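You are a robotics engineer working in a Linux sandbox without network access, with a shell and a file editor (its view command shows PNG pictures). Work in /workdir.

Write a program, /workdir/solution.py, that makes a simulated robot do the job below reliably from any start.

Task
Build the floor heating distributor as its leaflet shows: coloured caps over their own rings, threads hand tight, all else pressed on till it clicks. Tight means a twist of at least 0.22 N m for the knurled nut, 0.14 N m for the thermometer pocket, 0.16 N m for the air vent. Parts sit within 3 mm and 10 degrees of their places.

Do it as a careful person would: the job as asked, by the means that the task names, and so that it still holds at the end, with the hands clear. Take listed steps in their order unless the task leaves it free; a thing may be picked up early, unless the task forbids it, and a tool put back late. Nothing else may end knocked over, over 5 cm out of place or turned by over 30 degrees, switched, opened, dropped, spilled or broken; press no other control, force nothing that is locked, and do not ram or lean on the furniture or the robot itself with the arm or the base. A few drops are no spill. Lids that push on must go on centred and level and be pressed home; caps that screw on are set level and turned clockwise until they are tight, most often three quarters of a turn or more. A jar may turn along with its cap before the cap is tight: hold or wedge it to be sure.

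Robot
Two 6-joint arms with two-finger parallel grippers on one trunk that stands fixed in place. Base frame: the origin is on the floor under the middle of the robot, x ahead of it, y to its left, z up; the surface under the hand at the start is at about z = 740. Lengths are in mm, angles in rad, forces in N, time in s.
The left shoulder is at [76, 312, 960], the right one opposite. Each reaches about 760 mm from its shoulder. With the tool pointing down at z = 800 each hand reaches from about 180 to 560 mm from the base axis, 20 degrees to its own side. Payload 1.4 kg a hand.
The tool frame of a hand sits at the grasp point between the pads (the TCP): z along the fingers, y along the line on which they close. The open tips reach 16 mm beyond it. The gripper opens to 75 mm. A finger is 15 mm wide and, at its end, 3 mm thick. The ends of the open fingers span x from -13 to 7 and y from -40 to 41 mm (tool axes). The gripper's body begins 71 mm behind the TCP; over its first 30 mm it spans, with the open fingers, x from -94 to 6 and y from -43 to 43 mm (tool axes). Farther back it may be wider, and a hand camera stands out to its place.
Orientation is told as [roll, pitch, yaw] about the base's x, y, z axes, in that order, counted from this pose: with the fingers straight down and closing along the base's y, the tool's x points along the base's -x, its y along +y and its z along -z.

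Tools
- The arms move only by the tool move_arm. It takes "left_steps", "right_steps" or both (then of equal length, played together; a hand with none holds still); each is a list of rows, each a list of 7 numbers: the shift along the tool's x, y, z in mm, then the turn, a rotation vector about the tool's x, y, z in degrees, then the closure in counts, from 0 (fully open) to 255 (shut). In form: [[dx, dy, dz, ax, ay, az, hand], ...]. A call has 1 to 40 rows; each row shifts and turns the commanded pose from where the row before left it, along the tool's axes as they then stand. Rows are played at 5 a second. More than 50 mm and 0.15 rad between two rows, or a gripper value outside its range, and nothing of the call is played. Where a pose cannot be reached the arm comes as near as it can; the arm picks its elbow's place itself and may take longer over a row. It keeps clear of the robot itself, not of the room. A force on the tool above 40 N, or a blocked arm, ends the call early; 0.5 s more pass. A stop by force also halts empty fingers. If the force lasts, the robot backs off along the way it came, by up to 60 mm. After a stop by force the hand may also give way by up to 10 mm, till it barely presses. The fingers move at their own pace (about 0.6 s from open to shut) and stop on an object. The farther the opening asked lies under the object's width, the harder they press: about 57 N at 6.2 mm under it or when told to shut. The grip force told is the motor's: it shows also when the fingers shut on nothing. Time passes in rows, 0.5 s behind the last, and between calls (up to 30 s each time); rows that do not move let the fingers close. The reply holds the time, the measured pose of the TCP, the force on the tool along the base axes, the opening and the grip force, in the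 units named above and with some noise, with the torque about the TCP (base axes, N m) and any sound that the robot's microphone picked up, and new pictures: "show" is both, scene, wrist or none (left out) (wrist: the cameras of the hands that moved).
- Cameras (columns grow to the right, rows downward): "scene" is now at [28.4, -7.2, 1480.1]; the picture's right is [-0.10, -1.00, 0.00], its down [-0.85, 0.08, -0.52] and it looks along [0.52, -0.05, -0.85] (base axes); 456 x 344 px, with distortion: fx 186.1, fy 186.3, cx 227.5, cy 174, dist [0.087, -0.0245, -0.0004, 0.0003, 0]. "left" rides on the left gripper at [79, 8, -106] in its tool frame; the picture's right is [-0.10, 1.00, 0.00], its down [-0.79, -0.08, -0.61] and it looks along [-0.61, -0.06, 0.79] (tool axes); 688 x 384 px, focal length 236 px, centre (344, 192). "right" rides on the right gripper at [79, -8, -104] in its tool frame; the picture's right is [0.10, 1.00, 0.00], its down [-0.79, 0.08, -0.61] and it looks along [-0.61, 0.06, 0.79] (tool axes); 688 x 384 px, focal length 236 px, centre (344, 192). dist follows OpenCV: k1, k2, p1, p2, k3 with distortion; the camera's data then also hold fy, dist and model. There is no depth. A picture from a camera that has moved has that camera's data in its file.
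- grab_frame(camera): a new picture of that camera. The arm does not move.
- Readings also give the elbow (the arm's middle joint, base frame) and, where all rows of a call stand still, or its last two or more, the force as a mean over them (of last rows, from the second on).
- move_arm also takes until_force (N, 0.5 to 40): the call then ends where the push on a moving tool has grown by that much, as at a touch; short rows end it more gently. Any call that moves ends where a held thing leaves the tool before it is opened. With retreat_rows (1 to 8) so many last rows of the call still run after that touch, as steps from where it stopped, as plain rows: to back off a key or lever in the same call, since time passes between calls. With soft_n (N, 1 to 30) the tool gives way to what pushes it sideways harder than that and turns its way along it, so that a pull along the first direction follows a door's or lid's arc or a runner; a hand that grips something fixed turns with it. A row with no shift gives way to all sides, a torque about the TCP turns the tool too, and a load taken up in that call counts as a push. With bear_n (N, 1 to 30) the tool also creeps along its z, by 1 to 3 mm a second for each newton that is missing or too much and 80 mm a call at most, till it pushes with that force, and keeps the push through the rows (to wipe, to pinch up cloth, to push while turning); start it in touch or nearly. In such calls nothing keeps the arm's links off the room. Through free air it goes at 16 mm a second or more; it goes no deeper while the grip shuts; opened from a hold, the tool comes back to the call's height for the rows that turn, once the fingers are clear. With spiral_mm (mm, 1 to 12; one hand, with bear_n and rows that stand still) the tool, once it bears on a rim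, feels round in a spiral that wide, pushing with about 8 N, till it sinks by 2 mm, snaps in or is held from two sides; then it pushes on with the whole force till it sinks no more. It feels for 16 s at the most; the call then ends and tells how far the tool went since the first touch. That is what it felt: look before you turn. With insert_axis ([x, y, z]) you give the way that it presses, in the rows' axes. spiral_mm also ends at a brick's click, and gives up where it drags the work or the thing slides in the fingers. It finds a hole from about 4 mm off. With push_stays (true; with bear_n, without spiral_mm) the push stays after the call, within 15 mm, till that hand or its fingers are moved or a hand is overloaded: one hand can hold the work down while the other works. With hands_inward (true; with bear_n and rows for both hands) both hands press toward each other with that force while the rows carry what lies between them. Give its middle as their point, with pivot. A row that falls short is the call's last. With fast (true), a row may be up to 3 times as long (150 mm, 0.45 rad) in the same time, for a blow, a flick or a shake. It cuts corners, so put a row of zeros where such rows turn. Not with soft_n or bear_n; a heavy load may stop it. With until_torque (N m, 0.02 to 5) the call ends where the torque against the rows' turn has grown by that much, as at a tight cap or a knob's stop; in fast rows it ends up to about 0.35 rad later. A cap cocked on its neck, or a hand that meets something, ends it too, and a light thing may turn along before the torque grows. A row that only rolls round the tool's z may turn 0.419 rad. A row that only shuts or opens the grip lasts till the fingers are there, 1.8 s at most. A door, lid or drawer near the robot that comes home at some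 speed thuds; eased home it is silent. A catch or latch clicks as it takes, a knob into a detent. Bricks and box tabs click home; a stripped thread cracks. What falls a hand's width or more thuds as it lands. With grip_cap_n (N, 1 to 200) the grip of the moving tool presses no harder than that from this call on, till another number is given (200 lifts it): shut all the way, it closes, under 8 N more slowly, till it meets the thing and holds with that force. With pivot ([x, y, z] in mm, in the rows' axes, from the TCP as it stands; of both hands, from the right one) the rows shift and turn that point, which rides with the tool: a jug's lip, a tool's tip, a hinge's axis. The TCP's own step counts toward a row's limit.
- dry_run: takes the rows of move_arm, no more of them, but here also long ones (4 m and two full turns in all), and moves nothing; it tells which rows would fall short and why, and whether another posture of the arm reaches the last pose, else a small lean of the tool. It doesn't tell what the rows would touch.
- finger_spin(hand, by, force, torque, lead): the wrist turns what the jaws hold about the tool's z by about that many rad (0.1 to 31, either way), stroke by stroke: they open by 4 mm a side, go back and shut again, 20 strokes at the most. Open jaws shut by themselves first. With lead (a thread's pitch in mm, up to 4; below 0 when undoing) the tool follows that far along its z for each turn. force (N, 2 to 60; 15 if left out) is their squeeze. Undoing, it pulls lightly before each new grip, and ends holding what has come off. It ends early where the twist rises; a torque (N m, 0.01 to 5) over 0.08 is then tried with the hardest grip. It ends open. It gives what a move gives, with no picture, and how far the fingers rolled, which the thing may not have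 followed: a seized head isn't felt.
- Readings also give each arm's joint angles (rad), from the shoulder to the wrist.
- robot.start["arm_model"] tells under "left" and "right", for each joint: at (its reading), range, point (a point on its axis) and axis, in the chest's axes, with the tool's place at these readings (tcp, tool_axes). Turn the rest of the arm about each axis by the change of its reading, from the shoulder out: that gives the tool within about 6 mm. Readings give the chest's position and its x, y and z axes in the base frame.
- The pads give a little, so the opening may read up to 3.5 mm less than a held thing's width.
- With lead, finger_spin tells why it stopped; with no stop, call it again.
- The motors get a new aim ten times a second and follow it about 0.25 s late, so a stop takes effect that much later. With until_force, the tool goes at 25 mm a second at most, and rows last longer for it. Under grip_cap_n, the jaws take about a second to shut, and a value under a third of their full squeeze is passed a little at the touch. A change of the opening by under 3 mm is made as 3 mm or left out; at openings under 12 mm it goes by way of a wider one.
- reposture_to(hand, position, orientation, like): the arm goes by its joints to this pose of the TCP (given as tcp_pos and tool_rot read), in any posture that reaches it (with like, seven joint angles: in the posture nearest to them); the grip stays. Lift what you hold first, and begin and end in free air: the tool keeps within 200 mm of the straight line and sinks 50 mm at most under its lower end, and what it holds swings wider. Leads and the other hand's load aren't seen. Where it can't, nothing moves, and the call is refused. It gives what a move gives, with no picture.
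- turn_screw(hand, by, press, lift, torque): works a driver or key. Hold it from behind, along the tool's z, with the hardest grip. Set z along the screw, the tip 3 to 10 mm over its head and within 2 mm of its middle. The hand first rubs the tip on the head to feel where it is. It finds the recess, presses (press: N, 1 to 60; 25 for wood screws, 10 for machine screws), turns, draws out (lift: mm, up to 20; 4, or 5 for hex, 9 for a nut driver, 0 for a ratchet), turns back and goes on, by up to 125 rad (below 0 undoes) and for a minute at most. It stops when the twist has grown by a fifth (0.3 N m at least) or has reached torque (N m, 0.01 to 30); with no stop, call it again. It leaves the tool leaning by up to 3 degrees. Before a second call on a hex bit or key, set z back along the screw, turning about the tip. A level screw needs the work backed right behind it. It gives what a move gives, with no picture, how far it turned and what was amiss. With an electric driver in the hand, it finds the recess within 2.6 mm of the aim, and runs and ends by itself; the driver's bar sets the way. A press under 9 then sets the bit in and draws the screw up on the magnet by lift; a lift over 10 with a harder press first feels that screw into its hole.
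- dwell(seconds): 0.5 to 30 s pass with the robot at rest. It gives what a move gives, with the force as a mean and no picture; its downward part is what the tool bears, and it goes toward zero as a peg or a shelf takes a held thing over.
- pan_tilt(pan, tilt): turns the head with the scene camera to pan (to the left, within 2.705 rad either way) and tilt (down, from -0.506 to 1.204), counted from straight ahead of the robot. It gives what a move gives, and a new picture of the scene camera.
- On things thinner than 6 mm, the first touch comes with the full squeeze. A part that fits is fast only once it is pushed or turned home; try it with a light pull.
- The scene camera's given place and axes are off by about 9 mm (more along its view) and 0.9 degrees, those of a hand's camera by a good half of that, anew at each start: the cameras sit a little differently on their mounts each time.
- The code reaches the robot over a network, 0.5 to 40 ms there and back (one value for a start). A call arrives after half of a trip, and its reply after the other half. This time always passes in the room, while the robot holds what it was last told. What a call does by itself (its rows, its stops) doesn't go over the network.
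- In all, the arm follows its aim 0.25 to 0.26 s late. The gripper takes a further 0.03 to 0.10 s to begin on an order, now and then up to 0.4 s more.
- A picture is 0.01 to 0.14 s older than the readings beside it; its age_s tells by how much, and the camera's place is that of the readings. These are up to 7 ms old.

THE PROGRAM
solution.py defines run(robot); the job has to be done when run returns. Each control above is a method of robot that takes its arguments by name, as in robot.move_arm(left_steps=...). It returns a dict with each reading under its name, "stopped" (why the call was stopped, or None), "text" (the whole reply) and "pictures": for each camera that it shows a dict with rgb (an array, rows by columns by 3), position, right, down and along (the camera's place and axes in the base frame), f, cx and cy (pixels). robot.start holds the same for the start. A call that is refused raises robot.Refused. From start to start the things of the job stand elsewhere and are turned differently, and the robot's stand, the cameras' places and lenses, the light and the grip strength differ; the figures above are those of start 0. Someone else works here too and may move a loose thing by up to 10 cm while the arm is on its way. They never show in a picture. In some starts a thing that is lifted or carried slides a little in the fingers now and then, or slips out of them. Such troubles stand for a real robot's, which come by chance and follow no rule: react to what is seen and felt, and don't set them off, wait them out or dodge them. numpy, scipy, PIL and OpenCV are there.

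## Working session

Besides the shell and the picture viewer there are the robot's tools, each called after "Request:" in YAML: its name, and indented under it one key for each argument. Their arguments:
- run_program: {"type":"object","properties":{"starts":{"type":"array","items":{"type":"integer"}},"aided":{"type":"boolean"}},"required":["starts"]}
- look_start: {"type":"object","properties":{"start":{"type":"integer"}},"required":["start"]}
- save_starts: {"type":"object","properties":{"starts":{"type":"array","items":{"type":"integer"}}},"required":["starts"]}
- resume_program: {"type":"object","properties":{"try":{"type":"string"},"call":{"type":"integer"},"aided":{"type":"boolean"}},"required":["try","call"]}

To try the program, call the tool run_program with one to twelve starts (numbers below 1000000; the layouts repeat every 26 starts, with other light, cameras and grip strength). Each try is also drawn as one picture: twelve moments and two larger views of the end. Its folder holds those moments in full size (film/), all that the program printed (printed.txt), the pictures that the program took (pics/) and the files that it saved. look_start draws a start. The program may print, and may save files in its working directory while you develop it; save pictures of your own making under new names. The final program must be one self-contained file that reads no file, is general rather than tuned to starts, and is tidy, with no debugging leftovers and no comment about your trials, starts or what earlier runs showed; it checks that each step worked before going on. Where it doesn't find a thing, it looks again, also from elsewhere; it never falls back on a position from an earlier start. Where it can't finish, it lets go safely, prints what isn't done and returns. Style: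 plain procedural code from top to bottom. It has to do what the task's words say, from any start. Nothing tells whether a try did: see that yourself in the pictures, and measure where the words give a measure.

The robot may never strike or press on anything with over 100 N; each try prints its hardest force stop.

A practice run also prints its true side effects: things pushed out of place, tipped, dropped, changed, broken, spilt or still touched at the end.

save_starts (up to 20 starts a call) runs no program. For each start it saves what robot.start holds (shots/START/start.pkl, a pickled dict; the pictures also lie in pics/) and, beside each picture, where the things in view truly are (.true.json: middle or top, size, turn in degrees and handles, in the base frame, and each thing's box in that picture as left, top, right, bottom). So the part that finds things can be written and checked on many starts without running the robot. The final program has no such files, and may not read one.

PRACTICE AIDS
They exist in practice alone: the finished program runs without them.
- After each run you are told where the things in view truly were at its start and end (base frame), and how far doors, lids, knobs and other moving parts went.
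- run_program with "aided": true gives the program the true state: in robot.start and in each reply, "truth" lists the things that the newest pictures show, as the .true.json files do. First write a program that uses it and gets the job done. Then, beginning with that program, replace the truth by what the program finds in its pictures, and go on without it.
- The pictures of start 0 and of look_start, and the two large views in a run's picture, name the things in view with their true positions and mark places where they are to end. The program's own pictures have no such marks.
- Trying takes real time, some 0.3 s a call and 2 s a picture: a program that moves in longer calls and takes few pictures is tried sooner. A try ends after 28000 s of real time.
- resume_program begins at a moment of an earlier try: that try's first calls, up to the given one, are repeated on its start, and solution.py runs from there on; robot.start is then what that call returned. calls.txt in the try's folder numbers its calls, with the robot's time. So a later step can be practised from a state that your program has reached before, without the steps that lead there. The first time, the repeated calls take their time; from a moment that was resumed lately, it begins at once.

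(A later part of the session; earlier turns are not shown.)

```bash
cd /workdir && cat src/g_move.py src/h_survey.py
```

```text
# ----------------------------------------------------------------------------------- getting about

HOVER = 40
PARK = (250, 480, 980, 0, 0)
MIDWAY = (360, 260, 980, 0, 20)


def posture(arm, x, y, z, heading, tilt):
    """Joint angles for a pose that is told in the robot's base frame, for the left arm and in degrees."""
    return joints_for(arm.side, leaning((x, y * arm.side, z), heading * arm.side * DEG, tilt * DEG))[0]


def lifted(arm, T, level):
    """The pose over this one at the level, drawn back toward the shoulder as far as the reach demands."""
    back = np.r_[unit((shoulder_of(arm) - T[:3, 3])[:2]), 0]
    poses = np.array([shifted(T, max(level - T[2, 3], 0) * (EZ + slope * back)) for slope in (0, 0.15, 0.3, 0.5, -0.3, 0.8)])
    return poses[np.argmax(leeway(arm, poses) > -0.02)]


def route(arm, heights, start, goal, opening):
    """Joint angles along a free way up, across and down, with the change of the jaws' opening; None if there is none."""
    points, widths = HAND, (arm.width, max(arm.width, opening or 0), opening or arm.width)
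    if arm.part:
        points = np.vstack([HAND, np.pad(carry(arm.hold, arm.part.kind.corners), ((0, 0), (0, 2)))]).astype(np.float32)
    far = length((goal - start)[:2, 3]) > 60
    for level in (0, 80, 110, 140, 170, 200, 240):
        up, over = lifted(arm, start, level), lifted(arm, goal, level)
        ends = [motor_joints(arm, T)[0] for T in (up, over)]
        legs = [straight(up, start, 6), [up, *(true_pose(arm, q) for q in swing(arm, *ends, 10))], straight(over, goal, 6)]
        rising, across, sinking = (headroom(heights, np.array(leg), width, width, points) for leg, width in zip(legs, widths))
        lowest = headroom(np.zeros((1, *MAP_SIZE), np.float32), np.array(legs[1]), widths[1], widths[1], points)[0].min()
        if (across[1].min() > (18 if far else 8) and (lowest > 72 or not far)
                and all(leg[0].min() > min(leg[0][-1], 4) - 0.5 for leg in (rising, sinking))
                and leeway(arm, np.array(legs[1])).min() > min(leeway(arm, np.array([start, goal])).min(), 0) - 0.03):
            return [*(line(arm, start, up, 22) if level > start[2, 3] else []), *([opening] if opening else []),
                    *swing(arm, *ends, 35), *(line(arm, over, goal, 18) if level > goal[2, 3] else [])]
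    return None


def travel(job, arm, goal, opening=None):
    """Brings the tool to the goal, over all that stands on the table."""
    arm.local, arm.parked = np.eye(4), False
    heights, start = height_map(job), true_pose(arm, aim_of(arm))
    ways = [route(arm, heights, start, goal, opening)]
    if ways[0] is None:
        midway = true_pose(arm, posture(arm, *MIDWAY))
        ways = [route(arm, heights, start, midway, None), route(arm, heights, midway, goal, opening)]
    if any(way is None for way in ways):
        raise Trouble('there is no free way')
    play(job, arm, sum(ways, []), rest=2)
    miss = change(arm.command, arm.read)
    astray = length(miss[:3]) > 6 or length(miss[3:]) > 0.04
    dbg(job, 'travel', arm=arm.name, goal=goal, miss=miss, rows=len(sum(ways, [])), legs=len(ways))  #DBG
    arm.command = arm.command @ nudge(miss * (1 if astray else 0.25))
    if astray:
        glide(job, arm, goal)


def park(job, arm):
    if not arm.parked:
        travel(job, arm, true_pose(arm, posture(arm, *PARK)), None if arm.part else OPEN)
        arm.parked = True


def reach(job, arm, goal, opening=None):
    """Travels to the goal once the other arm is out of the way."""
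    park(job, job.arms[arm is job.arms[0]])
    travel(job, arm, goal, opening)


def steer(job, arm, goal, rises, point=(0, 0, 0)):
    """Comes down over the goal in steps; tells the pose to command for the tool's point to get there though the arm trails."""
    aim = goal
    for rise in rises:
        glide(job, arm, raised(aim, rise), pace=8)
        aim = shifted(aim, 0.6 * (carry(raised(goal, rise), point) - carry(tool_pose(arm), point)))
    return aim


def rise(job, arm, by=HOVER, pace=12):
    """Lifts the tool straight up, as far as the arm can."""
    start = true_pose(arm, aim_of(arm))
    heights = [height for height in np.linspace(by, 0, 9) if room(arm, raised(start, height)) > -0.02]
    glide(job, arm, raised(start, max(heights, default=0)), pace)


# --------------------------------------------------------------------------------- looking around

# Views in the robot's base frame, for the left arm: x, y, z, heading and tilt in degrees.
SURVEY = ((450, 140, 1000, -22, 25), (450, 60, 940, -35, 15), (330, 70, 980, -15, 0), (330, 260, 980, 0, 0),
          (330, 450, 980, 10, 0), (450, 450, 980, 5, 22), (480, 300, 970, -5, 22))
# Views close to the distributor, in its frame: x, y, z, heading beyond the straight one, tilt and roll.
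CLOSE_VIEWS = ((-130, 150, 200, -30, 42, 0), (-90, 100, 150, 0, 52, 0), (-150, 60, 170, 32, 45, 0), (-170, 120, 190, 0, 30, 25))
# From where a place is searched: heading beyond the straight one, and how steeply the camera looks down.
SEARCH_VIEWS = ((0, 70), (40, 55), (-40, 55), (0, 88), (0, 45), (25, 35), (-25, 35), (0, 25))


def survey(job, arm):
    """Looks over this arm's half of the table and at the distributor, which also calibrates the arm."""
    shots = []
    for place in SURVEY:
        sweep(job, arm, posture(arm, *place))
        shots.append(shoot(job, arm))
    if not arm.sightings:
        fit_mount(arm, [shot[0] for shot in shots])
    views = [hand_view(arm, *shot) for shot in shots]
    for k in (0, 1, 6, 5, 2, 3, 4):
        locate_camera(job, arm, views[k])
        views[k].slopes = None
    for x, y, z, heading, tilt, roll in CLOSE_VIEWS if arm.agreed >= 3 else ():
        place = np.array([x, y * arm.side, z], float)
        poses = [leaning(at, heading_to(arm, at) + heading * arm.side * DEG, tilt * DEG) @ frame(turn=roll * DEG * EZ)
                 for at in place - np.outer(np.arange(0, 200, 15), np.r_[unit(place[:2] - shoulder_of(arm)[:2]), 0])]
        for T in [T for T in poses if room(arm, T) > 0.08][:1]:
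            sweep(job, arm, motor_joints(arm, T)[0])
            views.append(look(job, arm))
    arm.local = np.eye(4)
    views = [place_view(job, arm, view) for view in views]
    park(job, arm)
    return views


def get_to_know(job):
    """Finds the distributor, calibrates both arms on it and finds the loose parts."""
    picture, views = job.reply['pictures']['scene'], []
    for arm in job.arms:
        sweep(job, arm, posture(arm, *PARK))
        arm.parked = True
    for arm in job.arms:
        for _ in range(3):
            arm.stand, arm.errors, arm.sightings, arm.agreed = find_stand(picture), np.zeros(24), [], 0
            seen = survey(job, arm)
            dbg(job, 'survey', arm=arm.name, agreed=arm.agreed, fits=[round(float(getattr(v, 'fit', 0)), 2) for v in seen])  #DBG
            if arm.agreed >= 5:
                break
            picture = job.robot.grab_frame(camera='scene')['pictures']['scene']
        else:
            raise Trouble('the distributor is not found')
        views += seen
    find_parts(job, views)
    return views


def inspect(job, place, count):
    """Views of the place from several sides."""
    heights, offers = np.maximum(height_map(job), 66), []
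    for arm in job.arms:
        poses = []
        for heading, steepness in SEARCH_VIEWS:
            T = leaning((0, 0, 0), heading_to(arm, place) + heading * DEG, (64 - steepness) * DEG)
            T = shifted(T, place - carry(T @ arm.mount, (0, -55, 255)))
            T = raised(T, max(0, 20 - headroom(heights, T[None], OPEN, OPEN)[1][0]))
            poses += [T] if leeway(arm, T[None])[0] > 0.03 else []
        offers.append((-min(len(poses), count), length(place - shoulder_of(arm)), arm, poses[:count]))
    *_, arm, poses = min(offers, key=lambda offer: offer[:2])
    views = []
    for T in poses:
        reach(job, arm, T, OPEN)
        views.append(look(job, arm))
    return views


def search(job, last, views=()):
    """Looks for the parts whose places are not known: around where one was last, then all over the table."""
    grid = [np.array([x, y, 10.0]) for x in (-300, -110) for y in range(-475, 500, 190)]
    views = list(views)
    for n, place in enumerate([last, *sorted(grid, key=lambda place: length(place - last))]):
        if not missing(job):
            return
        new = inspect(job, place, 2 if n else 3)
        views += new
        if new:
            find_in_seats(job, new)
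            find_parts(job, new, LIKELY + (0.15 if n else 0.08))
        dbg(job, 'search', place=place, views=len(new), missing=[part.kind.name for part in missing(job)])  #DBG
    if missing(job) and views:
        find_parts(job, views)


def seen_at(job, views, kind, pose, spread, but=None):
    """The match and the pose of a part that is about in this pose."""
    place = middle(kind, pose)
    pieces = patches_at(job, best_views(views, place) or views, place, kind.reach + 15, kind.stuff, but)
    pose = refine(pieces, kind, pose, spread)
    return match(pieces, kind, pose), pose


def find_in_seats(job, views):
    """Looks whether the part that is due has fallen onto its seat."""
    seat = next(seat for seat in job.seats if not seat.done)
    for part in [part for part in missing(job) if part.kind is seat.kind and seat.part is None][:1]:
        low = seat.pose[2, 3] + seat.loose
        mark, pose = max((seen_at(job, views, part.kind, raised(seat.pose, z - seat.pose[2, 3]), (1, 1, 3, 0.05, 0.05, 0.05))
                          for z in np.linspace(low, seat.mouth, 4)), key=lambda fit: fit[0])
        if mark > LIKELY + 0.15:
            part.pose = pose
            if pose[2, 3] < low + 2:
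                part.seat, seat.part = seat, part


def lose(job, part, place):
    """Notes that the part is not where it was thought to be."""
    if part.arm:
        part.arm.part = None
    if part.seat:
        part.seat.part, part.seat.done = None, False
    part.pose, part.arm, part.seat, job.lost_at = None, None, None, np.r_[place[:2], 10]


def see_again(job, arm, part):
    """Looks at a lying part from near and corrects its pose."""
    view, place = look(job, arm), middle(part.kind, part.pose)
    mark, pose = seen_at(job, [view], part.kind, part.pose, (2, 2, 1, 0.01, 0.01, 0.15), part)
    sunk = pose[2, 3] - part.pose[2, 3]
    own = mark  #DBG
    for other_mark, other, _ in identify(job, [view], [part.kind], place, part):
        if other_mark > mark + 0.06:
            mark, pose, sunk = other_mark, other, 0
    dbg(job, 'see_again', kind=part.kind.name, own=own, mark=mark, was=part.pose, pose=pose, sunk=sunk)  #DBG
    if mark < LIKELY - 0.07:
        job.empty_spots.append(place)
        lose(job, part, place)
        raise Trouble('the part is not where it was')
    part.pose = raised(pose, -sunk)
    arm.local = arm.local @ frame(-sunk * tool_pose(arm)[2, :3])


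def see_hold(job, arm, view, firm=1.0):
    """Corrects how the part sits in the fingers; tells whether it has slid."""
    kind, before = arm.part.kind, arm.hold
    own = Record(**{**vars(view), 'camera': camera_mount(arm), 'masked': np.zeros_like(view.masked)})
    pieces = [patch(own, middle(kind, before), kind.reach + 25, kind.stuff)]
    pieces[0].others = [(solid(gripper(arm.width + 1.2)), inverse(own.camera))]
    twist = 0.05 if kind.name == 'handle' else 0.015
    spins = [frame(turn=a * DEG * EZ) for a in ((0, 15, 30, 45) if kind.name == 'pocket' else (0,))]
    fits = [refine(pieces, kind, before @ T, (firm, 0.6, firm, twist, 0.012 * firm, twist)) for T in spins]
    mark, arm.hold = max(((match(pieces, kind, T), T) for T in fits), key=lambda fit: fit[0])
    starts = [turned(shifted(arm.hold, (x, 0, z)), PADS[0][0], turn * EY)
              for x, z, turn in product((0, -6, 6), (0, -6, 6), (0, -0.25, 0.25))]
    starts.sort(key=lambda T: -match(pieces, kind, T))
    fits = [refine(pieces, kind, T, (4, 0.8, 4, 0.04, 0.15, 0.04)) for T in [arm.hold, *starts[:2]]]
    loose_mark, loose = max(((match(pieces, kind, T), T) for T in fits), key=lambda fit: fit[0])
    if loose_mark > max(mark + 0.06, LIKELY):
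        arm.hold = loose
    slid = length(middle(kind, arm.hold) - middle(kind, before)) > 3 or angle(arm.hold[:3, 2], before[:3, 2]) > 3 * DEG
    dbg(job, 'see_hold', kind=kind.name, mark=mark, loose=loose_mark, before=before, hold=arm.hold, slid=slid, pose=held_pose(arm))  #DBG
    return slid
```

```bash
cd /workdir && cat src/i_skills.py src/j_run.py
```

```text
# ------------------------------------------------------------------------ taking and setting down

def close_on(job, arm, tool, width):
    """Comes down with open jaws to this pose of the tool and shuts them on something of this width."""
    aim = steer(job, arm, tool, (14, 5, 0))
    if length((tool_pose(arm) - tool)[:3, 3]) > 1.5:
        glide(job, arm, aim)
    dbg(job, 'close_on', miss=change(tool, tool_pose(arm)), tool=tool)  #DBG
    if length((tool_pose(arm) - tool)[:3, 3]) > 5:
        raise Trouble('the fingers are held up')
    play(job, arm, [0])
    check_grip(arm, width)


def check_grip(arm, width):
    if abs(arm.width + 1.2 - width) > 4:
        raise Trouble(f'the jaws closed to {arm.width:.0f} mm on a part of {width:.0f} mm')


def take(job, plan):
    """Picks the part up from where it lies."""
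    part, grasp = plan.part, choose_grasp(job, plan)
    for _ in range(4):
        if grasp.cost == np.inf:
            raise Trouble('the part cannot be taken')
        arm, earlier = grasp.arm, grasp
        dbg(job, 'grasp', kind=part.kind.name, arm=arm.name, cost=grasp.cost, awkward=grasp.awkward, makeshift=grasp.makeshift, tool=grasp.tool, width=grasp.width, pose=part.pose)  #DBG
        reach(job, arm, raised(grasp.tool, HOVER), grasp.opening)
        see_again(job, arm, part)
        grasp = choose_grasp(job, plan, near=earlier)
        if grasp.cost < np.inf and grasp.arm is arm and grasp.opening == earlier.opening:
            step = change(earlier.tool, grasp.tool)
            if length(step[:3]) < 8 and length(step[3:]) < 0.2:
                break
    else:
        raise Trouble('the part is not seen clearly')
    arm.opening = grasp.opening
    part.failed.append(grasp.tool)
    glide(job, arm, raised(grasp.tool, HOVER - 8), rest=0)
    close_on(job, arm, grasp.tool, grasp.width)
    miss = change(grasp.tool, tool_pose(arm))
    arm.hold = nudge(-miss * (1, 0, 1, 0, 1, 0)) @ inverse(grasp.tool) @ part.pose
    arm.part, arm.span, arm.makeshift, arm.taken_from = part, grasp.width, grasp.makeshift, part.pose
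    part.arm, part.pose = arm, None
    rise(job, arm)
    part.failed.pop()
    see_hold(job, arm, look(job, arm), 1.3)


def let_go(job, arm, pose=None):
    """Opens the jaws and lifts the hand; a part that it held stays in this pose."""
    if arm.part:
        arm.part.arm, arm.part.pose, arm.part = None, pose, None
    play(job, arm, [arm.opening])
    rise(job, arm)


def set_down(job, arm, pose):
    """Sets the held part down in this pose, unless it has slid in the fingers on the way."""
    part = arm.part
    dbg(job, 'set_down', kind=part.kind.name, pose=pose)  #DBG
    reach(job, arm, raised(pose, 25) @ inverse(arm.hold))
    if not see_hold(job, arm, look(job, arm)):
        tool = pose @ inverse(arm.hold)
        glide(job, arm, raised(steer(job, arm, tool, (10, 3)), -1), pace=2)
        let_go(job, arm, shifted(pose, (held_pose(arm) - pose)[:3, 3] * (1, 1, 0)))
        see_again(job, arm, part)


# --------------------------------------------------------------------------------- filling a seat

# Where a part feels for its way in, one after another: mm beyond the seat's axis as the hand sees it, and to the left.
AIMS = ((-1, 0), (-1, 0), (0.8, 0), (-2.6, 0), (-1, 1.2), (-1, -1.2), (2.4, 0), (-4.2, 0), (0.8, 1.2), (0.8, -1.2))


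def axis_of(job, view, seat):
    """Where the seat's mouth is seen: on the part that bears it, if there is one."""
    mouth = np.r_[seat.pose[:2, 3], seat.mouth]
    bases = [other.part for other in job.seats if other.done and other.pose[1, 3] == seat.pose[1, 3]][:1]
    for base in bases:
        mark, pose = seen_at(job, [view], base.kind, base.seat.pose, (0.4, 0.4, 1, 0.008, 0.008, 0.2), base)
        dbg(job, 'axis_of', kind=base.kind.name, mark=mark, pose=pose)  #DBG
        if mark > LIKELY:
            return np.r_[carry(pose @ inverse(base.seat.pose), mouth)[:2], seat.mouth]
    return mouth


def feel_down(job, arm, seat, aim):
    """Lowers the held part from its seat's mouth, where aim has the tool, as long as it follows; tells whether it went in."""
    stop = seat.pose[2, 3] + seat.loose
    for height in np.maximum(np.arange(seat.mouth - 6, stop - 7, -6), stop - 2):
        glide(job, arm, raised(aim, height - seat.mouth), pace=2)
        x, y, z = held_pose(arm)[:3, 3] - (*seat.pose[:2, 3], 0)
        dbg(job, 'feel', height=height, foot=np.array([x, y, z]), force=arm.force)  #DBG
        if z > height + 3.6 or np.hypot(x, y) > 4:
            break
    return z < seat.mouth - 2.8 and np.hypot(x, y) < 4


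def wriggle(job, arm, seat):
    """Works a part that has begun to go in down to its stop; tells whether it got there."""
    pose = held_pose(arm)
    tool = frame((*seat.pose[:2, 3], pose[2, 3]), spin(np.cross(pose[:3, 2], EZ)) @ pose[:3, :3]) @ inverse(arm.hold)
    stop, pad = seat.pose[2, 3] + seat.loose, carry(tool, PADS[0][0])
    turns = [T for T in (turned(tool, seat.pose[:3, 3], a * DEG * EZ) for a in (0, 4, 0, -4, 0, 0)) if room(arm, T) > 0]
    play(job, arm, [q for T in turns for q in [pushing(arm, T, pad, 6)] * 2])
    glide(job, arm, raised(tool, stop - 1 - pose[2, 3]), pace=5)
    dbg(job, 'wriggle', was=pose[:3, 3], foot=held_pose(arm)[:3, 3])  #DBG
    return held_pose(arm)[2, 3] < stop + 2.5


def put_in(job, arm, seat, pose):
    """Brings the held part to its seat and feels for the way in; tells whether it is in."""
    def tool_at(place):
        return frame(place, pose[:3, :3]) @ inverse(arm.hold)

    dbg(job, 'put_in', kind=seat.kind.name, arm=arm.name, tool=tool_at(pose[:3, 3]))  #DBG
    reach(job, arm, tool_at((*pose[:2, 3], seat.clear + 12)))
    job.clicked = False
    for along, across in AIMS:
        view = look(job, arm)
        if see_hold(job, arm, view):
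            return False
        away = np.r_[unit(tool_pose(arm)[:2, 2]), 0]
        mouth = axis_of(job, view, seat)
        foot_point = arm.hold[:3, 3]
        if seat.clear > seat.mouth and held_pose(arm)[2, 3] > seat.clear:
            steer(job, arm, tool_at(mouth), (seat.clear - seat.mouth + 4,), foot_point)
        aim = steer(job, arm, tool_at(mouth + along * away + across * np.cross(EZ, away)), (8, 4.5, 2.5), foot_point)
        dbg(job, 'aimed', along=along, across=across, mouth=mouth, foot=held_pose(arm)[:3, 3])  #DBG
        if feel_down(job, arm, seat, aim):
            if held_pose(arm)[2, 3] < seat.pose[2, 3] + seat.loose + 1 or wriggle(job, arm, seat) or seat.clicks:
                return True
        glide(job, arm, raised(aim, 4), pace=4, rest=0)
        glide(job, arm, raised(tool_at(mouth), seat.clear - seat.mouth + 12))
    arm.makeshift = True
    raise Trouble('the part does not go in')


def push(job, arm, tool, point, forces):
    """Pushes down with one force after another till something clicks, and eases off again."""
    for force in forces:
        if job.clicked:
            break
        stop = play(job, arm, swing(arm, aim_of(arm), pushing(arm, tool, point, force), 14), rest=2, expected=('blocked', 'force'))
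        dbg(job, 'push', force=force, read=arm.force, moved=(tool_pose(arm) - tool)[:3, 3], lag=(aim_of(arm) - arm.q) / DEG, stop=stop, clicked=job.clicked)  #DBG
        if stop:
            break
    play(job, arm, swing(arm, aim_of(arm), motor_joints(arm, tool)[0], 18))


def press_home(job, arm, seat, tool):
    """Presses the gripped part on till it clicks; tells whether it is fast."""
    point = np.r_[seat.pose[:2, 3], carry(tool, PADS[0][0])[2]]
    push(job, arm, tool, point, (9, 14, 19, 23, 27, 31, 35) if seat.clicks else (8,))
    if job.clicked or not seat.clicks:
        return True
    push(job, arm, tool, point, ())
    play(job, arm, swing(arm, aim_of(arm), pushing(arm, tool, point, -4), 8), rest=3)
    fast = tool_pose(arm)[2, 3] < tool[2, 3] + 3.5
    dbg(job, 'pull', fast=fast, moved=(tool_pose(arm) - tool)[:3, 3])  #DBG
    push(job, arm, tool, point, ())
    return fast


def check_seat(job, arm, seat):
    """Looks at the part in its seat; tells how far it stands above its place."""
    part = seat.part
    for views in (lambda: [look(job, arm)], lambda: inspect(job, middle(part.kind, seat.pose), 2)):
        views = views()
        fits = [seen_at(job, views, part.kind, raised(seat.pose, by), (1, 1, 2, 0.02, 0.02, 0.3), part) for by in (0, 4.5) if views]
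        mark, pose = max(fits, key=lambda fit: fit[0], default=(0, None))
        dbg(job, 'check_seat', kind=part.kind.name, mark=mark, off=None if pose is None else change(seat.pose, pose))  #DBG
        if mark > LIKELY - 0.1:
            return pose[2, 3] - seat.pose[2, 3]
    lose(job, part, seat.pose[:3, 3])
    raise Trouble('the part is not in its seat')


def deliver(job, arm, plan):
    """Puts the held part into its seat if it is held well for that, and else down where it can be taken better."""
    seat, part = plan.seat, plan.part
    cost, pose = (np.inf, None) if arm.makeshift else choose_seating(arm, plan)
    if cost > DIRECT and plan.spots is None:
        add_detours(job, plan)
    other_cost, place = (np.inf, None) if plan.spots is None else choose_place(arm, plan)
    dbg(job, 'deliver', seat=cost, place=other_cost)  #DBG
    if cost == np.inf or other_cost < cost:
        set_down(job, arm, arm.taken_from if place is None else place)
    elif put_in(job, arm, seat, pose):
        part.seat, seat.part = seat, part
        tool = frame((*seat.pose[:2, 3], held_pose(arm)[2, 3]), pose[:3, :3]) @ inverse(arm.hold)
        fast = not seat.twist and press_home(job, arm, seat, tool)
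        let_go(job, arm, raised(seat.pose, 0 if fast else seat.loose))
        seat.done = check_seat(job, arm, seat) < 3 and fast


def grip_in_seat(job, arm, seat, tool, width, opening):
    arm.opening = opening
    reach(job, arm, raised(tool, HOVER - 10), opening)
    check_seat(job, arm, seat)
    reach(job, arm, raised(tool, HOVER - 10))
    close_on(job, arm, tool, width)


def press_again(job, seat):
    """Takes a new and steep hold of a part that sits in its seat, and presses it home."""
    holds, heights, offers = holds_of(seat.kind), height_map(job, (seat.part,)), []
    for arm in job.arms:
        k, tools, cost = seatings(arm, heights, seat, holds.tool, holds.width, holds.opening)
        offers += [(c + holds.cost[j] + 2 * (1 + T[2, 2]), arm, j, T) for c, j, T in zip(cost, k, tools) if c < np.inf]
    if not offers:
        raise Trouble('the seat is out of reach')
    _, arm, k, tool = min(offers, key=lambda offer: offer[0])
    grip_in_seat(job, arm, seat, raised(tool, seat.loose), holds.width[k], holds.opening[k])
    job.clicked = False
    fast = press_home(job, arm, seat, raised(tool, seat.loose))
    let_go(job, arm)
    seat.done = check_seat(job, arm, seat) < 3 and fast


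# ---------------------------------------------------------------------------------------- threads

RESERVE = 10 * DEG  # of a stroke, for the last twist


def choose_stroke(job, seat):
    """The arm and hold that turn the part farthest at a time: the tool's pose at no turn, and the stroke's ends."""
    holds, heights, best = holds_of(seat.kind), height_map(job, (seat.part,)), Record(gain=-np.inf)
    turns = np.arange(-110, 111, 5) * DEG
    spun = seat.pose @ np.array([frame(turn=a * EZ) for a in turns])
    upright = (holds.tool[:, 2, 2] < -0.42) & (holds.tool[:, 2, 0] <= 0) & (abs(holds.tool[:, 2, 1]) < 0.01)
    for arm, k in product(job.arms, np.flatnonzero(upright)):
        cost = awkwardness(arm, heights, spun @ holds.tool[k], holds.width[k], holds.opening[k], HOVER - 10)
        for steps in (26, 23, 20, 17, 14, 11, 8, 5):
            worst = np.lib.stride_tricks.sliding_window_view(cost, steps + 1).max(1)
            stroke = steps * 5 * DEG - RESERVE
            flats = 60 * DEG if seat.kind.name == 'pocket' and stroke > 59 * DEG else 0
            stroke = flats * int(stroke / flats + 0.01) if flats else stroke
            gain = np.log(stroke) - worst.min() - holds.cost[k] + 0.3 * bool(flats)
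            if gain > best.gain:
                start = turns[worst.argmin() + steps]
                best = Record(gain=gain, arm=arm, tool=seat.pose @ holds.tool[k], width=holds.width[k], opening=holds.opening[k],
                              start=start, end=start - stroke, flats=flats)
    if best.gain == -np.inf:
        raise Trouble('the seat is out of reach')
    return best


def turn_of(arm):
    """How far the tool, with level jaws, is turned about the upright."""
    jaw = tool_pose(arm)[:3, 1]
    return np.arctan2(-jaw[0], jaw[1])


def twist_on(arm, seat):
    """The torque with which the part in the seat resists a clockwise turn."""
    lever = (tool_pose(arm) - seat.pose)[:3, 3] @ foot(arm)[:3, :3]
    return arm.torque[2] + np.cross(lever, arm.force)[2] / 1000


def screw_in(job, seat):
    """Turns the part in the seat clockwise, stroke by stroke, till it is tight."""
    stroke, axis = choose_stroke(job, seat), seat.pose[:3, 3]
    arm, point = stroke.arm, carry(stroke.tool, PADS[0][0])
    dbg(job, 'stroke', arm=arm.name, start=stroke.start / DEG, end=stroke.end / DEG, tool=stroke.tool, gain=stroke.gain)  #DBG

    def arc(a, b, pace, force=0):
        turns = np.linspace(a, b, int(np.ceil(abs(b - a) / (pace * DEG) + 0.01)) + 1)[1:]
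        return [pushing(arm, turned(stroke.tool, axis, turn * EZ), np.r_[axis[:2], point[2]], force) for turn in turns]

    def is_tight():
        """Twists on by degrees; tells whether the part then resists with a good deal more than what is asked."""
        start, twists = turn_of(arm), []
        for turn in start - np.arange(1, 8) * RESERVE / 7:
            play(job, arm, arc(turn, turn, 8), rest=2)
            twists.append(twist_on(arm, seat))
            if twists[-1] > seat.twist + 0.15:
                break
        dbg(job, 'tight', twists=np.round(twists, 2), turned=(start - turn_of(arm)) / DEG)  #DBG
        play(job, arm, arc(turn_of(arm), turn_of(arm), 8), rest=0)
        return twists[-1] > seat.twist + 0.15 or np.median(twists[-3:]) > seat.twist + 0.08

    grip_in_seat(job, arm, seat, turned(stroke.tool, axis, stroke.start * EZ), stroke.width, stroke.opening)
    total, tight = 0, False
    for _ in range(int(1800 * DEG / (stroke.start - stroke.end)) + 3):
        start = turn_of(arm)
        fast = np.clip(start - (900 * DEG - total), stroke.end, start)
        turns = arc(start, fast, 8, 2) + arc(fast, stroke.end, 4, 2)
        stop = play(job, arm, turns, rest=0, expected=('torque',), until_torque=seat.twist + 0.04)
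        total += start - turn_of(arm)
        dbg(job, 'turned', total=total / DEG, twist=twist_on(arm, seat), stop=bool(stop), width=arm.width, pad=carry(tool_pose(arm), PADS[0][0]), force=arm.force)  #DBG
        tight = (stop or twist_on(arm, seat) > seat.twist) and is_tight()
        if tight:
            break
        here, start = turn_of(arm), stroke.start
        if stroke.flats:
            start = here + stroke.flats * np.floor((start + 4 * DEG - here) / stroke.flats)
        back = arc(here, start, 8)
        play(job, arm, [*arc(here, here, 8), arm.opening, *back, back[-1], 0], rest=0)
        check_grip(arm, stroke.width)
    let_go(job, arm)
    seat.done = check_seat(job, arm, seat) < 2.2 and tight


# ---------------------------------------------------------------------------------------- the job

DIRECT = 1.6  # the cost up to which a part is brought to its seat without a thought of setting it down on the way


def best_plan(job, seat):
    """The plan for the loose part that is brought to the seat most easily, or for one that is in its way."""
    plans = [new_plan(job, part, seat) for part in job.parts if part.kind is seat.kind and part.pose is not None and not part.seat]
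    if not plans:
        raise Trouble('the part is not found')
    costs = [choose_grasp(job, plan).cost for plan in plans]
    if min(costs) > DIRECT:
        for plan in plans:
            add_detours(job, plan)
        costs = [choose_grasp(job, plan).cost for plan in plans]
    if min(costs) < np.inf:
        return plans[np.argmin(costs)]
    places = np.array([seat.pose[:3, 3]] + [plan.part.pose[:3, 3] for plan in plans])
    others = [(length(part.pose[:3, 3] - places).min(), part) for part in job.parts if part.pose is not None and not part.seat]
    for distance, other in sorted(others, key=lambda item: item[0]):
        if distance < 160 and other.kind is not seat.kind and other.cleared < 2:
            plan = new_plan(job, other, next(own for own in job.seats if own.kind is other.kind and not own.done))
            add_detours(job, plan)
            if choose_grasp(job, plan).cost < np.inf:
                other.cleared += 1
                return plan
    for plan in plans:
        lose(job, plan.part, plan.part.pose[:3, 3])
    raise Trouble('the part cannot be taken')


def advance(job, seat):
    """Does the next thing that the seat needs."""
    holder = next((arm for arm in job.arms if arm.part), None)
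    if holder:
        holder.makeshift |= job.plan.seat is not seat
        deliver(job, holder, job.plan)
    elif job.lost_at is not None:
        place, job.lost_at = job.lost_at, None
        search(job, place)
    elif seat.part:
        (screw_in if seat.twist else press_again)(job, seat)
    else:
        job.plan = best_plan(job, seat)
        take(job, job.plan)


def recover(job):
    """After a trouble: notes a part that has left the fingers, lets go of one that is in its seat, and lifts the hands."""
    for arm in job.arms:
        if arm.part and arm.width < 0.5 * arm.span:
            lose(job, arm.part, tool_pose(arm)[:3, 3])
        if not arm.parked:
            try:
                if arm.part and not arm.part.seat:
                    rise(job, arm)
                else:
                    let_go(job, arm, arm.part and arm.part.seat.pose)
            except Trouble as trouble:
                print(f'While lifting the {arm.name} hand: {trouble}.')


def fill(job, seat):
    """Works on the seat till it is done; tells whether that came about."""
    for _ in range(30):
        try:
            advance(job, seat)
        except Trouble as trouble:
            print(f'{seat.kind.name}: {trouble}.')
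            dbg(job, 'trouble', text=str(trouble))  #DBG
            recover(job)
            if job.lost_at is None and any(part.kind is seat.kind for part in missing(job)):
                job.lost_at = seat.pose[:3, 3] - 150 * EX
        if seat.done:
            seat.part.pose = seat.pose
            dbg(job, 'done', kind=seat.kind.name)  #DBG
            return True
    return False


def clear_hands(job):
    """Sets down what a hand still holds and parks both arms."""
    for arm in job.arms * 3:
        try:
            if arm.part:
                arm.makeshift = True
                deliver(job, arm, job.plan)
            if not arm.part:
                park(job, arm)
        except Trouble:
            recover(job)


def new_job(robot):
    seats = leaflet()
    parts = [Record(kind=seat.kind, pose=None, arm=None, seat=None, failed=[], cleared=0) for seat in seats]
    job = Record(robot=robot, arms=[new_arm('left', 1), new_arm('right', -1)], seats=seats, parts=parts, plan=None,
                 lost_at=None, empty_spots=[], clicked=False, grey=np.zeros(3))
    take_readings(job, robot.start)
    for arm in job.arms:
        arm.command = arm.read
    return job


def run(robot):
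    job = new_job(robot)
    try:
        views = get_to_know(job)
        dbg(job, 'found', parts=[(part.kind.name, part.pose, getattr(part, 'mark', 0)) for part in job.parts], arms=[vars(arm) for arm in job.arms])  #DBG
        search(job, np.array([-200.0, 0, 10]), views)
        del views
        for seat in job.seats:
            if not fill(job, seat):
                break
    except Trouble as trouble:
        print(f'Stopped: {trouble}.')
    clear_hands(job)
    left = [seat.kind.name for seat in job.seats if not seat.done]
    print('Not done: ' + ', '.join(left) + '.' if left else 'The distributor is built.')
```

```bash
cd /workdir && cat dev/build.py dev/tail.py dev/summ.py dev/rec.py dev/lib.py
```

```text
"""build.py final | dev [extra.py]"""
import glob,sys,re
def source(dev):
    out=[]
    for f in sorted(glob.glob('/workdir/src/[a-y]_*.py')):
        for l in open(f).read().splitlines():
            if l.endswith('#DBG'):
                if dev: out.append(l)
            elif l.endswith('#FIN'):
                if not dev: out.append(l[:-4].rstrip())
            else: out.append(l)
    return '\n'.join(out)+'\n'
if __name__=='__main__':
    s=source(sys.argv[1]=='dev')
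    if sys.argv[1]=='dev': s+=open('/workdir/dev/rec.py').read()+open('/workdir/dev/tail.py').read()+''.join(open(f).read() for f in sys.argv[2:])
    compile(s,'solution.py','exec');open('/workdir/solution.py','w').write(s);print(len(s.splitlines()),'lines')

import os,traceback
np.set_printoptions(precision=2,suppress=True,linewidth=250)
def short(n):
    for k,v in (('insert','insert'),('nut','nut'),('pocket','pocket'),('dial','dial'),('air vent','vent'),('vent cap','tip'),('red','red'),('green','green'),('blue','blue'),('yellow','yellow'),('handle','handle')):
        if k in n: return v
    return n
def brief(v):
    if isinstance(v,np.ndarray) and v.shape==(4,4): return f'{v[:3,3].round(1)}t{np.degrees(np.arccos(np.clip(v[2,2],-1,1))):.0f}h{np.degrees(np.arctan2(v[1,2],v[0,2])):.0f}'
    if isinstance(v,(float,np.floating)): return f'{v:.2f}'
    return str(v)
def truths(job):
    off=np.r_[np.round((inverse(job.arms[0].stand)[:2,3]-(40,35))/50)*50+(40,35),749]
    return [(short(t['name']),np.array(t['centre'])-off,t.get('tilt'),t.get('yaw')) for t in job.robot.truth]
def dbg(job,tag,**kw):
    r=job.robot
    if not hasattr(r,'note'): return
    r.note(tag,dict(kw,call=r.n,t=r.time))
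    if tag in('look','travel') and not (tag=='travel' and (length(kw['miss'][:3])>4 or kw['legs']>1)): return
    if tag=='found':
        for n,P,m in kw['parts']: print('   ',n,brief(P),'%.2f'%m)
        return
    line=' '.join(f'{k}={brief(v)}' for k,v in kw.items() if not(tag=='see_hold' and k in('before','hold')) and not(tag=='close_on' and k=='tool'))
    if tag=='see_hold': line+=f" d={middle(KINDS[kw['kind']],kw['hold'])-middle(KINDS[kw['kind']],kw['before'])} a={angle(kw['hold'][:3,2],kw['before'][:3,2])/DEG:.1f}"
    if tag in('see_hold','see_again','check_seat','axis_of'):
        k=KINDS[kw['kind']];P=kw.get('pose') if tag!='check_seat' else next(s for s in job.seats if s.kind is k and not s.done).pose
        c=[(length(x-middle(k,P)),x,t,y) for n,x,t,y in truths(job) if n==k.name]
        if c: d,x,t,y=min(c,key=lambda c:c[0]);line+=f' TRUE-EST={(x-middle(k,P)).round(1)} t{t} y{y}'
    print(f'{r.time:6.1f} #{r.n} {tag}',line,flush=True)
main=run
def run(robot):
    sys.stdout=open('out.txt','w');robot=Rec(robot);t0=time.time()
    try: main(robot)
    except Exception: traceback.print_exc(file=sys.stdout)
    print('END',robot.time,'real',round(time.time()-t0),'cpu',round(time.process_time()),flush=True)
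import sys,re
for f in sys.argv[1:]:
    L=open(f).read().splitlines();t0=0;line='';picks=tries=0;tr=[]
    for l in L:
        m=re.match(r'\s*([\d.]+) #(\d+) (\w+) (.*)',l)
        if m:
            t,n,tag,rest=float(m[1]),m[2],m[3],m[4]
            if tag=='survey': t0=t
            picks+=tag=='set_down';tries+=tag=='aimed'
            if tag=='done': line+=f" {rest[5:7]}{t-t0:.0f}"+(f's{picks}' if picks else '')+(f'x{tries}' if tries!=1 else '');t0=t;picks=tries=0
            if tag=='trouble': tr.append(f'#{n} {rest[5:60]}')
        elif l.startswith(('FAKE','Traceback','Not done','Stopped','While')): tr.append(l[:80])
        elif l.startswith('END'): line+=' '+l
    print(f.split('/')[-2],line);[print('     ',x) for x in tr[:12]]
import pickle,sys,time,numpy as np
class Rec:
    """logs every call, without the pixels"""
    def __init__(s,robot,verbose=False):
        s.r=robot;s.start=robot.start;s.Refused=robot.Refused;s.n=0;s.last=robot.start;s.f=open('log.pkl','wb');s.put('start',{},robot.start);s.truth=[];s.time=0
    def put(s,n,kw,r):
        r=dict(r);r['pictures']={c:{k:v for k,v in p.items() if k!='rgb'} for c,p in r.get('pictures',{}).items()};pickle.dump((n,kw,r),s.f);s.f.flush()
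    def note(s,tag,x): pickle.dump(('note',tag,x),s.f);s.f.flush()
    def __getattr__(s,n):
        def f(**kw):
            r=getattr(s.r,n)(**kw);s.n+=1;s.put(n,kw,r);s.last=r;s.time=r.get('time_s',s.time)
            if n=='grab_frame': s.truth=r.get('truth',[])
            return r
        return f
def read_log(run):
    f=open(f'/workdir/runs/{run}/log.pkl','rb');out=[]
    while True:
        try: out.append(pickle.load(f))
        except (EOFError,pickle.UnpicklingError): return out
import re,glob,pickle,sys,os,time,json
for _f in sorted(glob.glob('/workdir/src/[a-y]_*.py')): exec(compile(re.sub('.*#FIN','',open(_f).read()),_f,'exec'))
exec(open('/workdir/dev/rec.py').read());exec(open('/workdir/dev/tail.py').read())
np.set_printoptions(precision=2,suppress=True,linewidth=200)
def sheet(ims,cols,out='/workdir/v/a.png'):
    w=max(i.shape[1] for i in ims);h=max(i.shape[0] for i in ims)
    W=np.zeros((h*((len(ims)+cols-1)//cols),w*cols,3),np.uint8)
    for k,im in enumerate(ims): W[(k//cols)*h:(k//cols)*h+im.shape[0],(k%cols)*w:(k%cols)*w+im.shape[1]]=im
    cv2.imwrite(out,W[:,:,::-1])
def draw(view,items=(),sc=1,txt='',at=None,half=None,rot=True):
    rgb=view if isinstance(view,np.ndarray) else view.rgb;o=np.zeros(2)
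    if at is not None:
        half=np.broadcast_to(half,2);o=np.round(at)-half;rgb=cv2.getRectSubPix(rgb,tuple(int(x) for x in 2*half+1),tuple(map(float,np.round(at))))
    im=cv2.resize(rgb,None,fx=sc,fy=sc,interpolation=cv2.INTER_CUBIC)
    for uv,col in items:
        for u in uv: cv2.circle(im,tuple(((u-o+.5)*sc-.5).round().astype(int)),0 if sc<5 else 1,col,-1)
    if rot: im=im[::-1,::-1].copy()
    if txt: cv2.putText(im,txt,(3,13),0,.45,(0,0,0),3);cv2.putText(im,txt,(3,13),0,.45,(255,255,0),1)
    return im
def load(run): return pickle.load(open(f'/workdir/runs/{run}/log.pkl','rb'))
def truth_all(s):
    seen={}
    for c in ['scene','left','right']:
        for t in json.load(open(f'/workdir/shots/{s%26}/pics/000_{c}.true.json'))['things']: seen[(t['name'],tuple(t['centre']))]=t
    return list(seen.values())
STAND={0:(690,-65),1:(640,-15),2:(590,35),3:(690,-115),4:(640,85),5:(690,-15),6:(640,35),7:(640,-65),8:(690,-65),9:(640,-65),10:(690,-115),11:(590,35),12:(640,35),13:(640,-65),14:(640,-15),15:(640,85),16:(590,-65),17:(690,-65),18:(590,85),19:(640,-115),20:(590,-65),21:(640,35),22:(690,-65),24:(640,35)}
NAMES=['insert']*4+['nut']*4+list(COLOURS)+['pocket','vent','dial','tip','handle']
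def parts(): return [Record(kind=KINDS[n],pose=None,arm=None,mark=0,seat=None,failed=[],cleared=0) for n in NAMES]
```

```bash
cd /workdir && cat dev/fake.py dev/data.py dev/t25.py; ls runs | tail -40; df -h /workdir | tail -1
```

```text
"""a rough stand-in for the robot, to catch mistakes of logic"""
from lib import *
from t26 import setup
import lib
def col(g,a,b): return np.array([g*np.exp(a),g,g*np.exp(-b)])
COL={'board':col(140,-.1,.03),'table':col(160,.17,.25),'wood':col(150,.2,.28),'brass':col(135,.22,.75),'steel':col(175,0,0),'red':col(45,1.4,.2),'orange':col(95,.8,.85),'yellow':col(170,.18,1.4),'green':col(130,-.75,.75),'blue':col(75,-.7,-.95),'black':col(25,0,0),'bore':col(15,0,0)}
TAB=solid(block('table',-450,330,-900,900,-40,TABLE))
def render(things,cam,size,f,rng):
    w,h=size;depth=np.full((h,w),1e9,np.float32);im=np.full((h,w,3),90,np.float32)
    u,v=np.meshgrid((np.arange(w)+.5-w/2)/f,(np.arange(h)+.5-h/2)/f);u=u.astype(np.float32);v=v.astype(np.float32);light=cam[:3,:3].T@unit([-.4,.3,1])
    for shape,pose in things:
        T=inverse(cam)@pose
        for (stuff,lo,hi),pl in zip(shape.pieces,shape.planes):
            c=carry(T,np.vstack([lo,hi]))
            if c[:,2].max()<5: continue
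            if c[:,2].min()<5: x0,y0,x1,y1=0,0,w,h
            else:
                uv=c[:,:2]/c[:,2:]*f+(w/2,h/2);x0,y0=np.clip(uv.min(0)-1,0,(w,h)).astype(int);x1,y1=np.clip(uv.max(0)+2,0,(w,h)).astype(int)
            if x1<=x0 or y1<=y0: continue
            n=(pl[:,:3]@T[:3,:3].T).astype(np.float32);d=(pl[:,3]+n@T[:3,3]).astype(np.float32);U,V=u[y0:y1,x0:x1],v[y0:y1,x0:x1]
            near=np.zeros(U.shape,np.float32);far=np.full(U.shape,1e9,np.float32);sh=np.zeros(U.shape,np.float32)
            for nk,dk in zip(n,d):
                rate=nk[0]*U+nk[1]*V+nk[2]+1e-9;t=dk/rate;m=(rate<0)&(t>near);near[m]=t[m];sh[m]=.68+.32*float(nk@light);far=np.where(rate>0,np.minimum(far,t),far)
            m=(near<far)&(near>5)&(near<depth[y0:y1,x0:x1]);depth[y0:y1,x0:x1][m]=near[m];im[y0:y1,x0:x1][m]=sh[m][:,None]*COL[stuff]
    return np.clip(cv2.GaussianBlur(im,(0,0),.7)+rng.normal(0,1,(h,w,1)),0,255).astype(np.uint8)
class Fake:
    class Refused(Exception): pass
    def __init__(s,n,slip=0,shove=0,seed=0):
        j,off=setup(n);s.rng=np.random.default_rng(n+100*seed);s.arms=j.arms;s.parts=j.parts;s.t=0;s.off=np.r_[off,749];s.seats=leaflet();s.slip,s.shove=slip,shove;s.heard=[];s.cpu=time.process_time();s.n=0
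        for p in s.parts: p.turn=0;p.fast=False;p.need=s.rng.uniform(8,26);p.shoved=False;p.peak=0
        for a in s.arms: a.q=posture(a,250,450,990,0,0);a.cmd=chain(a.side,a.q)[0];a.free=a.q;a.qt=a.q;a.width=75.;a.part=None;a.F=np.zeros(3);a.tz=0;a.g=0
        s.start=s.reply(None);cam=frame(np.array([28,-7,1480])-s.off,np.array([[0,-1,0],[-.853,0,-.522],[.522,0,-.853]]).T)
        s.start['pictures']={'scene':dict(rgb=render(s.things(),cam,(456,344),186,s.rng),position=cam[:3,3]+s.off+s.rng.normal(0,4,3),right=cam[:3,0],down=cam[:3,1],along=cam[:3,2],f=186,cx=228,cy=172)}
    def things(s): return [(TAB,np.eye(4)),(FIXTURE,np.eye(4))]+[(p.kind.shape,p.pose) for p in s.parts]
    def reply(s,stop,extra=''):
        s.t+=time.process_time()-s.cpu;r=dict(stopped=stop,text='\n'.join([extra]+['heard: '+h for h in s.heard]),time_s=round(s.t,1),pictures={});s.heard=[]
        for a in s.arms:
            T=chain(a.side,a.q)[0];R=T[:3,:3]@DOWN
            r.update({a.name+'_tcp_pos':T[:3,3].round(1),a.name+'_tool_rot':np.round([np.arctan2(R[2,1],R[2,2]),-np.arcsin(R[2,0]),np.arctan2(R[1,0],R[0,0])],3),a.name+'_gripper_width':a.width-1.2*(a.part is not None),a.name+'_contact_force':a.F+s.rng.normal(0,1.5,3),a.name+'_ft_torque':np.array([0,0,a.tz+s.rng.normal(.04,.03)])})
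        s.cpu=time.process_time();return r
    def grab_frame(s,camera):
        s.t+=time.process_time()-s.cpu+.1;a=s.arms[camera=='right'];T=true_pose(a,a.qt)
        rgb=render(s.things()+[(solid(gripper(a.width)),T)],T@camera_mount(a),(688,384),236,s.rng);s.cpu=time.process_time();s.last_pic=rgb
        return dict(text='',pictures={camera:dict(rgb=rgb,f=236,cx=344,cy=192)},truth=[dict(name={'vent':'air vent','tip':'vent cap'}.get(p.kind.name,p.kind.name),centre=middle(p.kind,p.pose)+s.off,tilt=round(angle(p.pose[:3,2],EZ)/DEG),yaw=0) for p in s.parts])
    def lay(s,p,spread=0):
        tilt=angle(p.pose[:3,2],EZ)/DEG;t=min(p.kind.rests,key=lambda r:abs(r-tilt)) if not spread else s.rng.choice(p.kind.rests);c=middle(p.kind,p.pose)
        if spread:
            from_=free_spots(p.kind,height_map(s,(p,)));c=from_[length(from_[:,:2]-c[:2]-s.rng.normal(0,spread,2)).argmin()]
        ax=p.pose[:3,2] if 0<t<180 else p.pose[:3,0]*(1 if t==0 else -1);Q=resting(p.kind,c,np.arctan2(ax[1],ax[0]),t*DEG)
        if not spread and (abs(t-tilt)>4 or abs(middle(p.kind,Q)[2]-c[2])>3): print('FAKE: set down badly',p.kind.name,tilt,middle(p.kind,Q)[2]-c[2])
        p.pose=Q
    def row(s,a,g):
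        q,bend=joints_for(a.side,a.cmd);bad=bend<0 or (q<JOINT_LOW).any() or (q>JOINT_HIGH).any();q=np.clip(q,JOINT_LOW,JOINT_HIGH)
        f=np.array([.08,.1,.2,.35,.35,.35])*DEG;a.free=np.clip(a.free,q-f,q+f);a.q=a.qt=a.free;a.F=np.zeros(3);a.tz=0;T=true_pose(a,a.qt);p=a.part
        if p:
            if not p.seat and s.rng.random()<s.slip and middle(p.kind,p.pose)[2]>45:
                if s.rng.random()<.5: print('FAKE: slide');a.hold=shifted(turned(a.hold,(0,0,9),s.rng.normal(0,.1)*EY),-s.rng.uniform(2,5)*T[2,:3]*(1,0,1))
                else: print('FAKE: drop');s.lay(p,40);a.part=None;a.width=0;s.heard.append('thud');return 'the held thing left the tool'
            P=T@a.hold;foot_=P[:3,3];J=levers(a,a.q,foot_);C=1000*J.T@(GIVE[:,None]*J);F=np.zeros(3)
            seat=p.seat or next((t for t in s.seats if t.kind is p.kind and length((foot_-t.pose[:3,3])[:2])<14 and t.part is None and P[2,2]>.9),None)
            if seat and foot_[2]<seat.mouth or p.fast:
                stop=seat.pose[2,3]+seat.loose*(1-min(p.turn/1080,1))*(not p.fast);F=np.array([0,0,(seat.mouth-foot_[2])/C[2,2]])
                if not p.seat and length((foot_+.6*C@F-seat.pose[:3,3])[:2])<1.2 and seat.mouth-foot_[2]<8: p.seat=seat;seat.part=p
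                if p.seat:
                    d=np.r_[seat.pose[:2,3],stop]-foot_;F=np.linalg.solve(C,d)
                    if F[2]<0 and not(p.fast or p.turn>30): F=np.r_[np.linalg.solve(C[:2,:2],d[:2]),0]
                    if seat.clicks and F[2]>p.need and not p.fast: p.fast=True;s.heard.append('snap')
                    if seat.twist:
                        now=np.arctan2(-T[0,1],T[1,1])/DEG
                        if a.spin is not None: p.turn=max(p.turn+a.spin-now,0)
                        a.spin=now;a.tz=.02+min(max(p.turn-1080,0)*.037,.45);p.peak=max(p.peak,a.tz)
            else:
                if p.seat: p.seat.part=None;p.seat=None
                c=carry(P,p.kind.corners);F[2]=max((ground(c)-c[:,2]).max(),0)/C[2,2]
            a.F=F;a.q=a.free+(J@F)/np.array([300,300,300,10,10,10]);a.qt=a.free+GIVE*(J@F);T=true_pose(a,a.qt);p.pose=T@a.hold
        w=75*(1-g/255)
        if g!=a.g: s.t+=.3
        a.g=g
        if p and w>a.width:
            a.part=None
            if p.seat:
                x=p.pose[:3,0];p.pose=raised(p.seat.pose,p.seat.loose*(1-min(p.turn/1080,1))*(not p.fast))@frame(turn=np.arctan2(x[1],x[0])*EZ);p.turn=min(p.turn,1080)
            else: s.lay(p)
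        elif not p and w<a.width:
            for o in s.parts:
                if length(middle(o.kind,o.pose)-T[:3,3])<60:
                    pts=np.array([(x,y,z) for x in(-6,0,5) for z in(2,8,14) for y in np.arange(-a.width/2,a.width/2,.2)]);loc=carry(inverse(o.pose)@T,pts);ins=np.any([(loc@pl[:,:3].T-pl[:,3]).max(1)<0 for pl in o.kind.shape.planes],0)
                    if ins.any() and np.ptp(pts[ins,1])>max(w,a.span if a.part else 0): a.part=o;a.span=np.ptp(pts[ins,1]);a.hold=shifted(inverse(T)@o.pose,-(pts[ins,1].max()+pts[ins,1].min())/2*EY);a.spin=None
            if a.part: a.width=a.span
        if not a.part: a.width=w
        pts=carry(T,HAND[:,:3]+(HAND[:,3:4]+HAND[:,4:5])*a.width*EY)
        if pts[:,2].min()<130:
            for shape,pose in s.things():
                if not(a.part and pose is a.part.pose) and (shape in(FIXTURE,TAB) if False else True) and (shape is FIXTURE or shape is TAB or length(pose[:3,3]-T[:3,3])<220):
                    loc=carry(inverse(pose),pts[pts[:,2]<130])
                    if any(((loc@shape.planes[k][:,:3].T-shape.planes[k][:,3]).max(1)<-1).any() for k in np.flatnonzero((length(loc[:,None]-shape.balls[:,:3])<shape.balls[:,3]).any(0))): print('FAKE: hand touches',shape.pieces[0][0],T[:3,3].round(),'call',s.n)
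        for o in s.parts:
            if not o.shoved and not o.seat and not a.part and length(middle(o.kind,o.pose)-T[:3,3])<120:
                o.shoved=True
                if s.rng.random()<s.shove: print('FAKE: shove',o.kind.name);keep=o.pose;s.lay(o,50)
        return 'reach' if bad else None
    def move_arm(s,left_steps=None,right_steps=None,until_torque=None):
        s.t+=time.process_time()-s.cpu;s.n+=1;a=s.arms[left_steps is None];rows=left_steps or right_steps;assert 0<len(rows)<=40;stop=None;extra=''
        for r in rows:
            if length(np.array(r[:3]))>50 or length(np.array(r[3:6]))*DEG>.15: raise s.Refused(f'row too long {r}')
        for r in rows:
            a.cmd=a.cmd@nudge(np.r_[r[:3],np.array(r[3:6])*DEG]);s.t+=.2;why=s.row(a,r[6])
            if why=='reach': extra='out of reach'
            elif why: stop=why;break
            if until_torque and a.tz>until_torque: stop='the torque grew by the amount asked';a.part.turn=1080;break
        if stop: a.cmd=chain(a.side,a.q)[0];a.tz=0
        s.t+=.5;s.cpu=time.process_time();return s.reply(stop,extra)
if __name__=='__main__':
    import os;n=int(sys.argv[1]);F=Fake(n,*map(float,sys.argv[2:4]));os.makedirs(f'/tmp/fake{n}',exist_ok=True);os.chdir(f'/tmp/fake{n}')
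    if len(sys.argv)>4: exec(open(sys.argv[4]).read(),vars(lib))
    lib.run(F);print([(t.kind.name,t.part and (t.part.fast or round(t.part.peak,2))) for t in F.seats],flush=True)
from lib import *
def data(s):
    V,close,truth,off,arms=pickle.load(open(f'/workdir/dev/sv/{s}.pkl','rb'))
    V=V[:7]+V[11:18]+V[7:11]+V[18:];g=np.zeros(3)
    for v in V+close: v.masked=np.zeros((384,688),bool);v.masked=cover(v,gripper(75),inverse(v.mount),3);v.grey=g=grey_of(v,g)
    return V,close,truth,off,arms
ALLS=[*range(23),24]
from data import *
for s in map(int,sys.argv[1:]):
    V,close,truth,off,arms=data(s)
    job=Record(parts=parts(),found=[]);t0=time.process_time();find_parts(job,V);dt=time.process_time()-t0;line=''
    for p in job.parts:
        if p.pose is None: line+=f' [{p.kind.name} MISSING]';continue
        c=middle(p.kind,p.pose);e=[(length(P-c),abs(angle(EZ,p.pose[:3,2])/DEG-t),t) for n,P,t,y in truth if n==p.kind.name]
        d,a,t=min(e) if e else (0,0,0);line+=(f' {p.kind.name[:2]}{p.mark*100:.0f}' if p.mark<.55 or d>4 or a>7 else '')+(f'<{d:.0f}mm,{angle(EZ,p.pose[:3,2])/DEG:.0f}/{t}>' if d>4 or a>7 else '')
    wrong=sorted([(m,k.name) for m,P,k in job.found if not any(p.kind is k and p.pose is not None and length(middle(k,p.pose)-middle(k,P))<12 for p in job.parts)])[::-1]
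    print(s,f'{dt:.0f}s n{len(job.found)}',line,'|',' '.join(f'{n[:2]}{m*100:.0f}' for m,n in wrong[:2]),flush=True)
    pickle.dump([(p.kind.name,p.pose) for p in job.parts],open(f'sv/found{s}.pkl','wb'))
009_start1
009_start10
009_start11
009_start2
009_start3
009_start4
009_start5
009_start6
009_start7
009_start8
009_start9
010_start1
011_start1
012_start1
013_start1
014_start11
015_start11
016_start1
016_start10
016_start11
016_start2
016_start3
016_start4
016_start5
016_start6
016_start7
016_start8
016_start9
017_start12
017_start13
017_start14
017_start15
017_start16
017_start17
017_start18
017_start19
017_start20
017_start21
017_start22
017_start24
/dev/vda        252G  3.6G   78G   5% /
```

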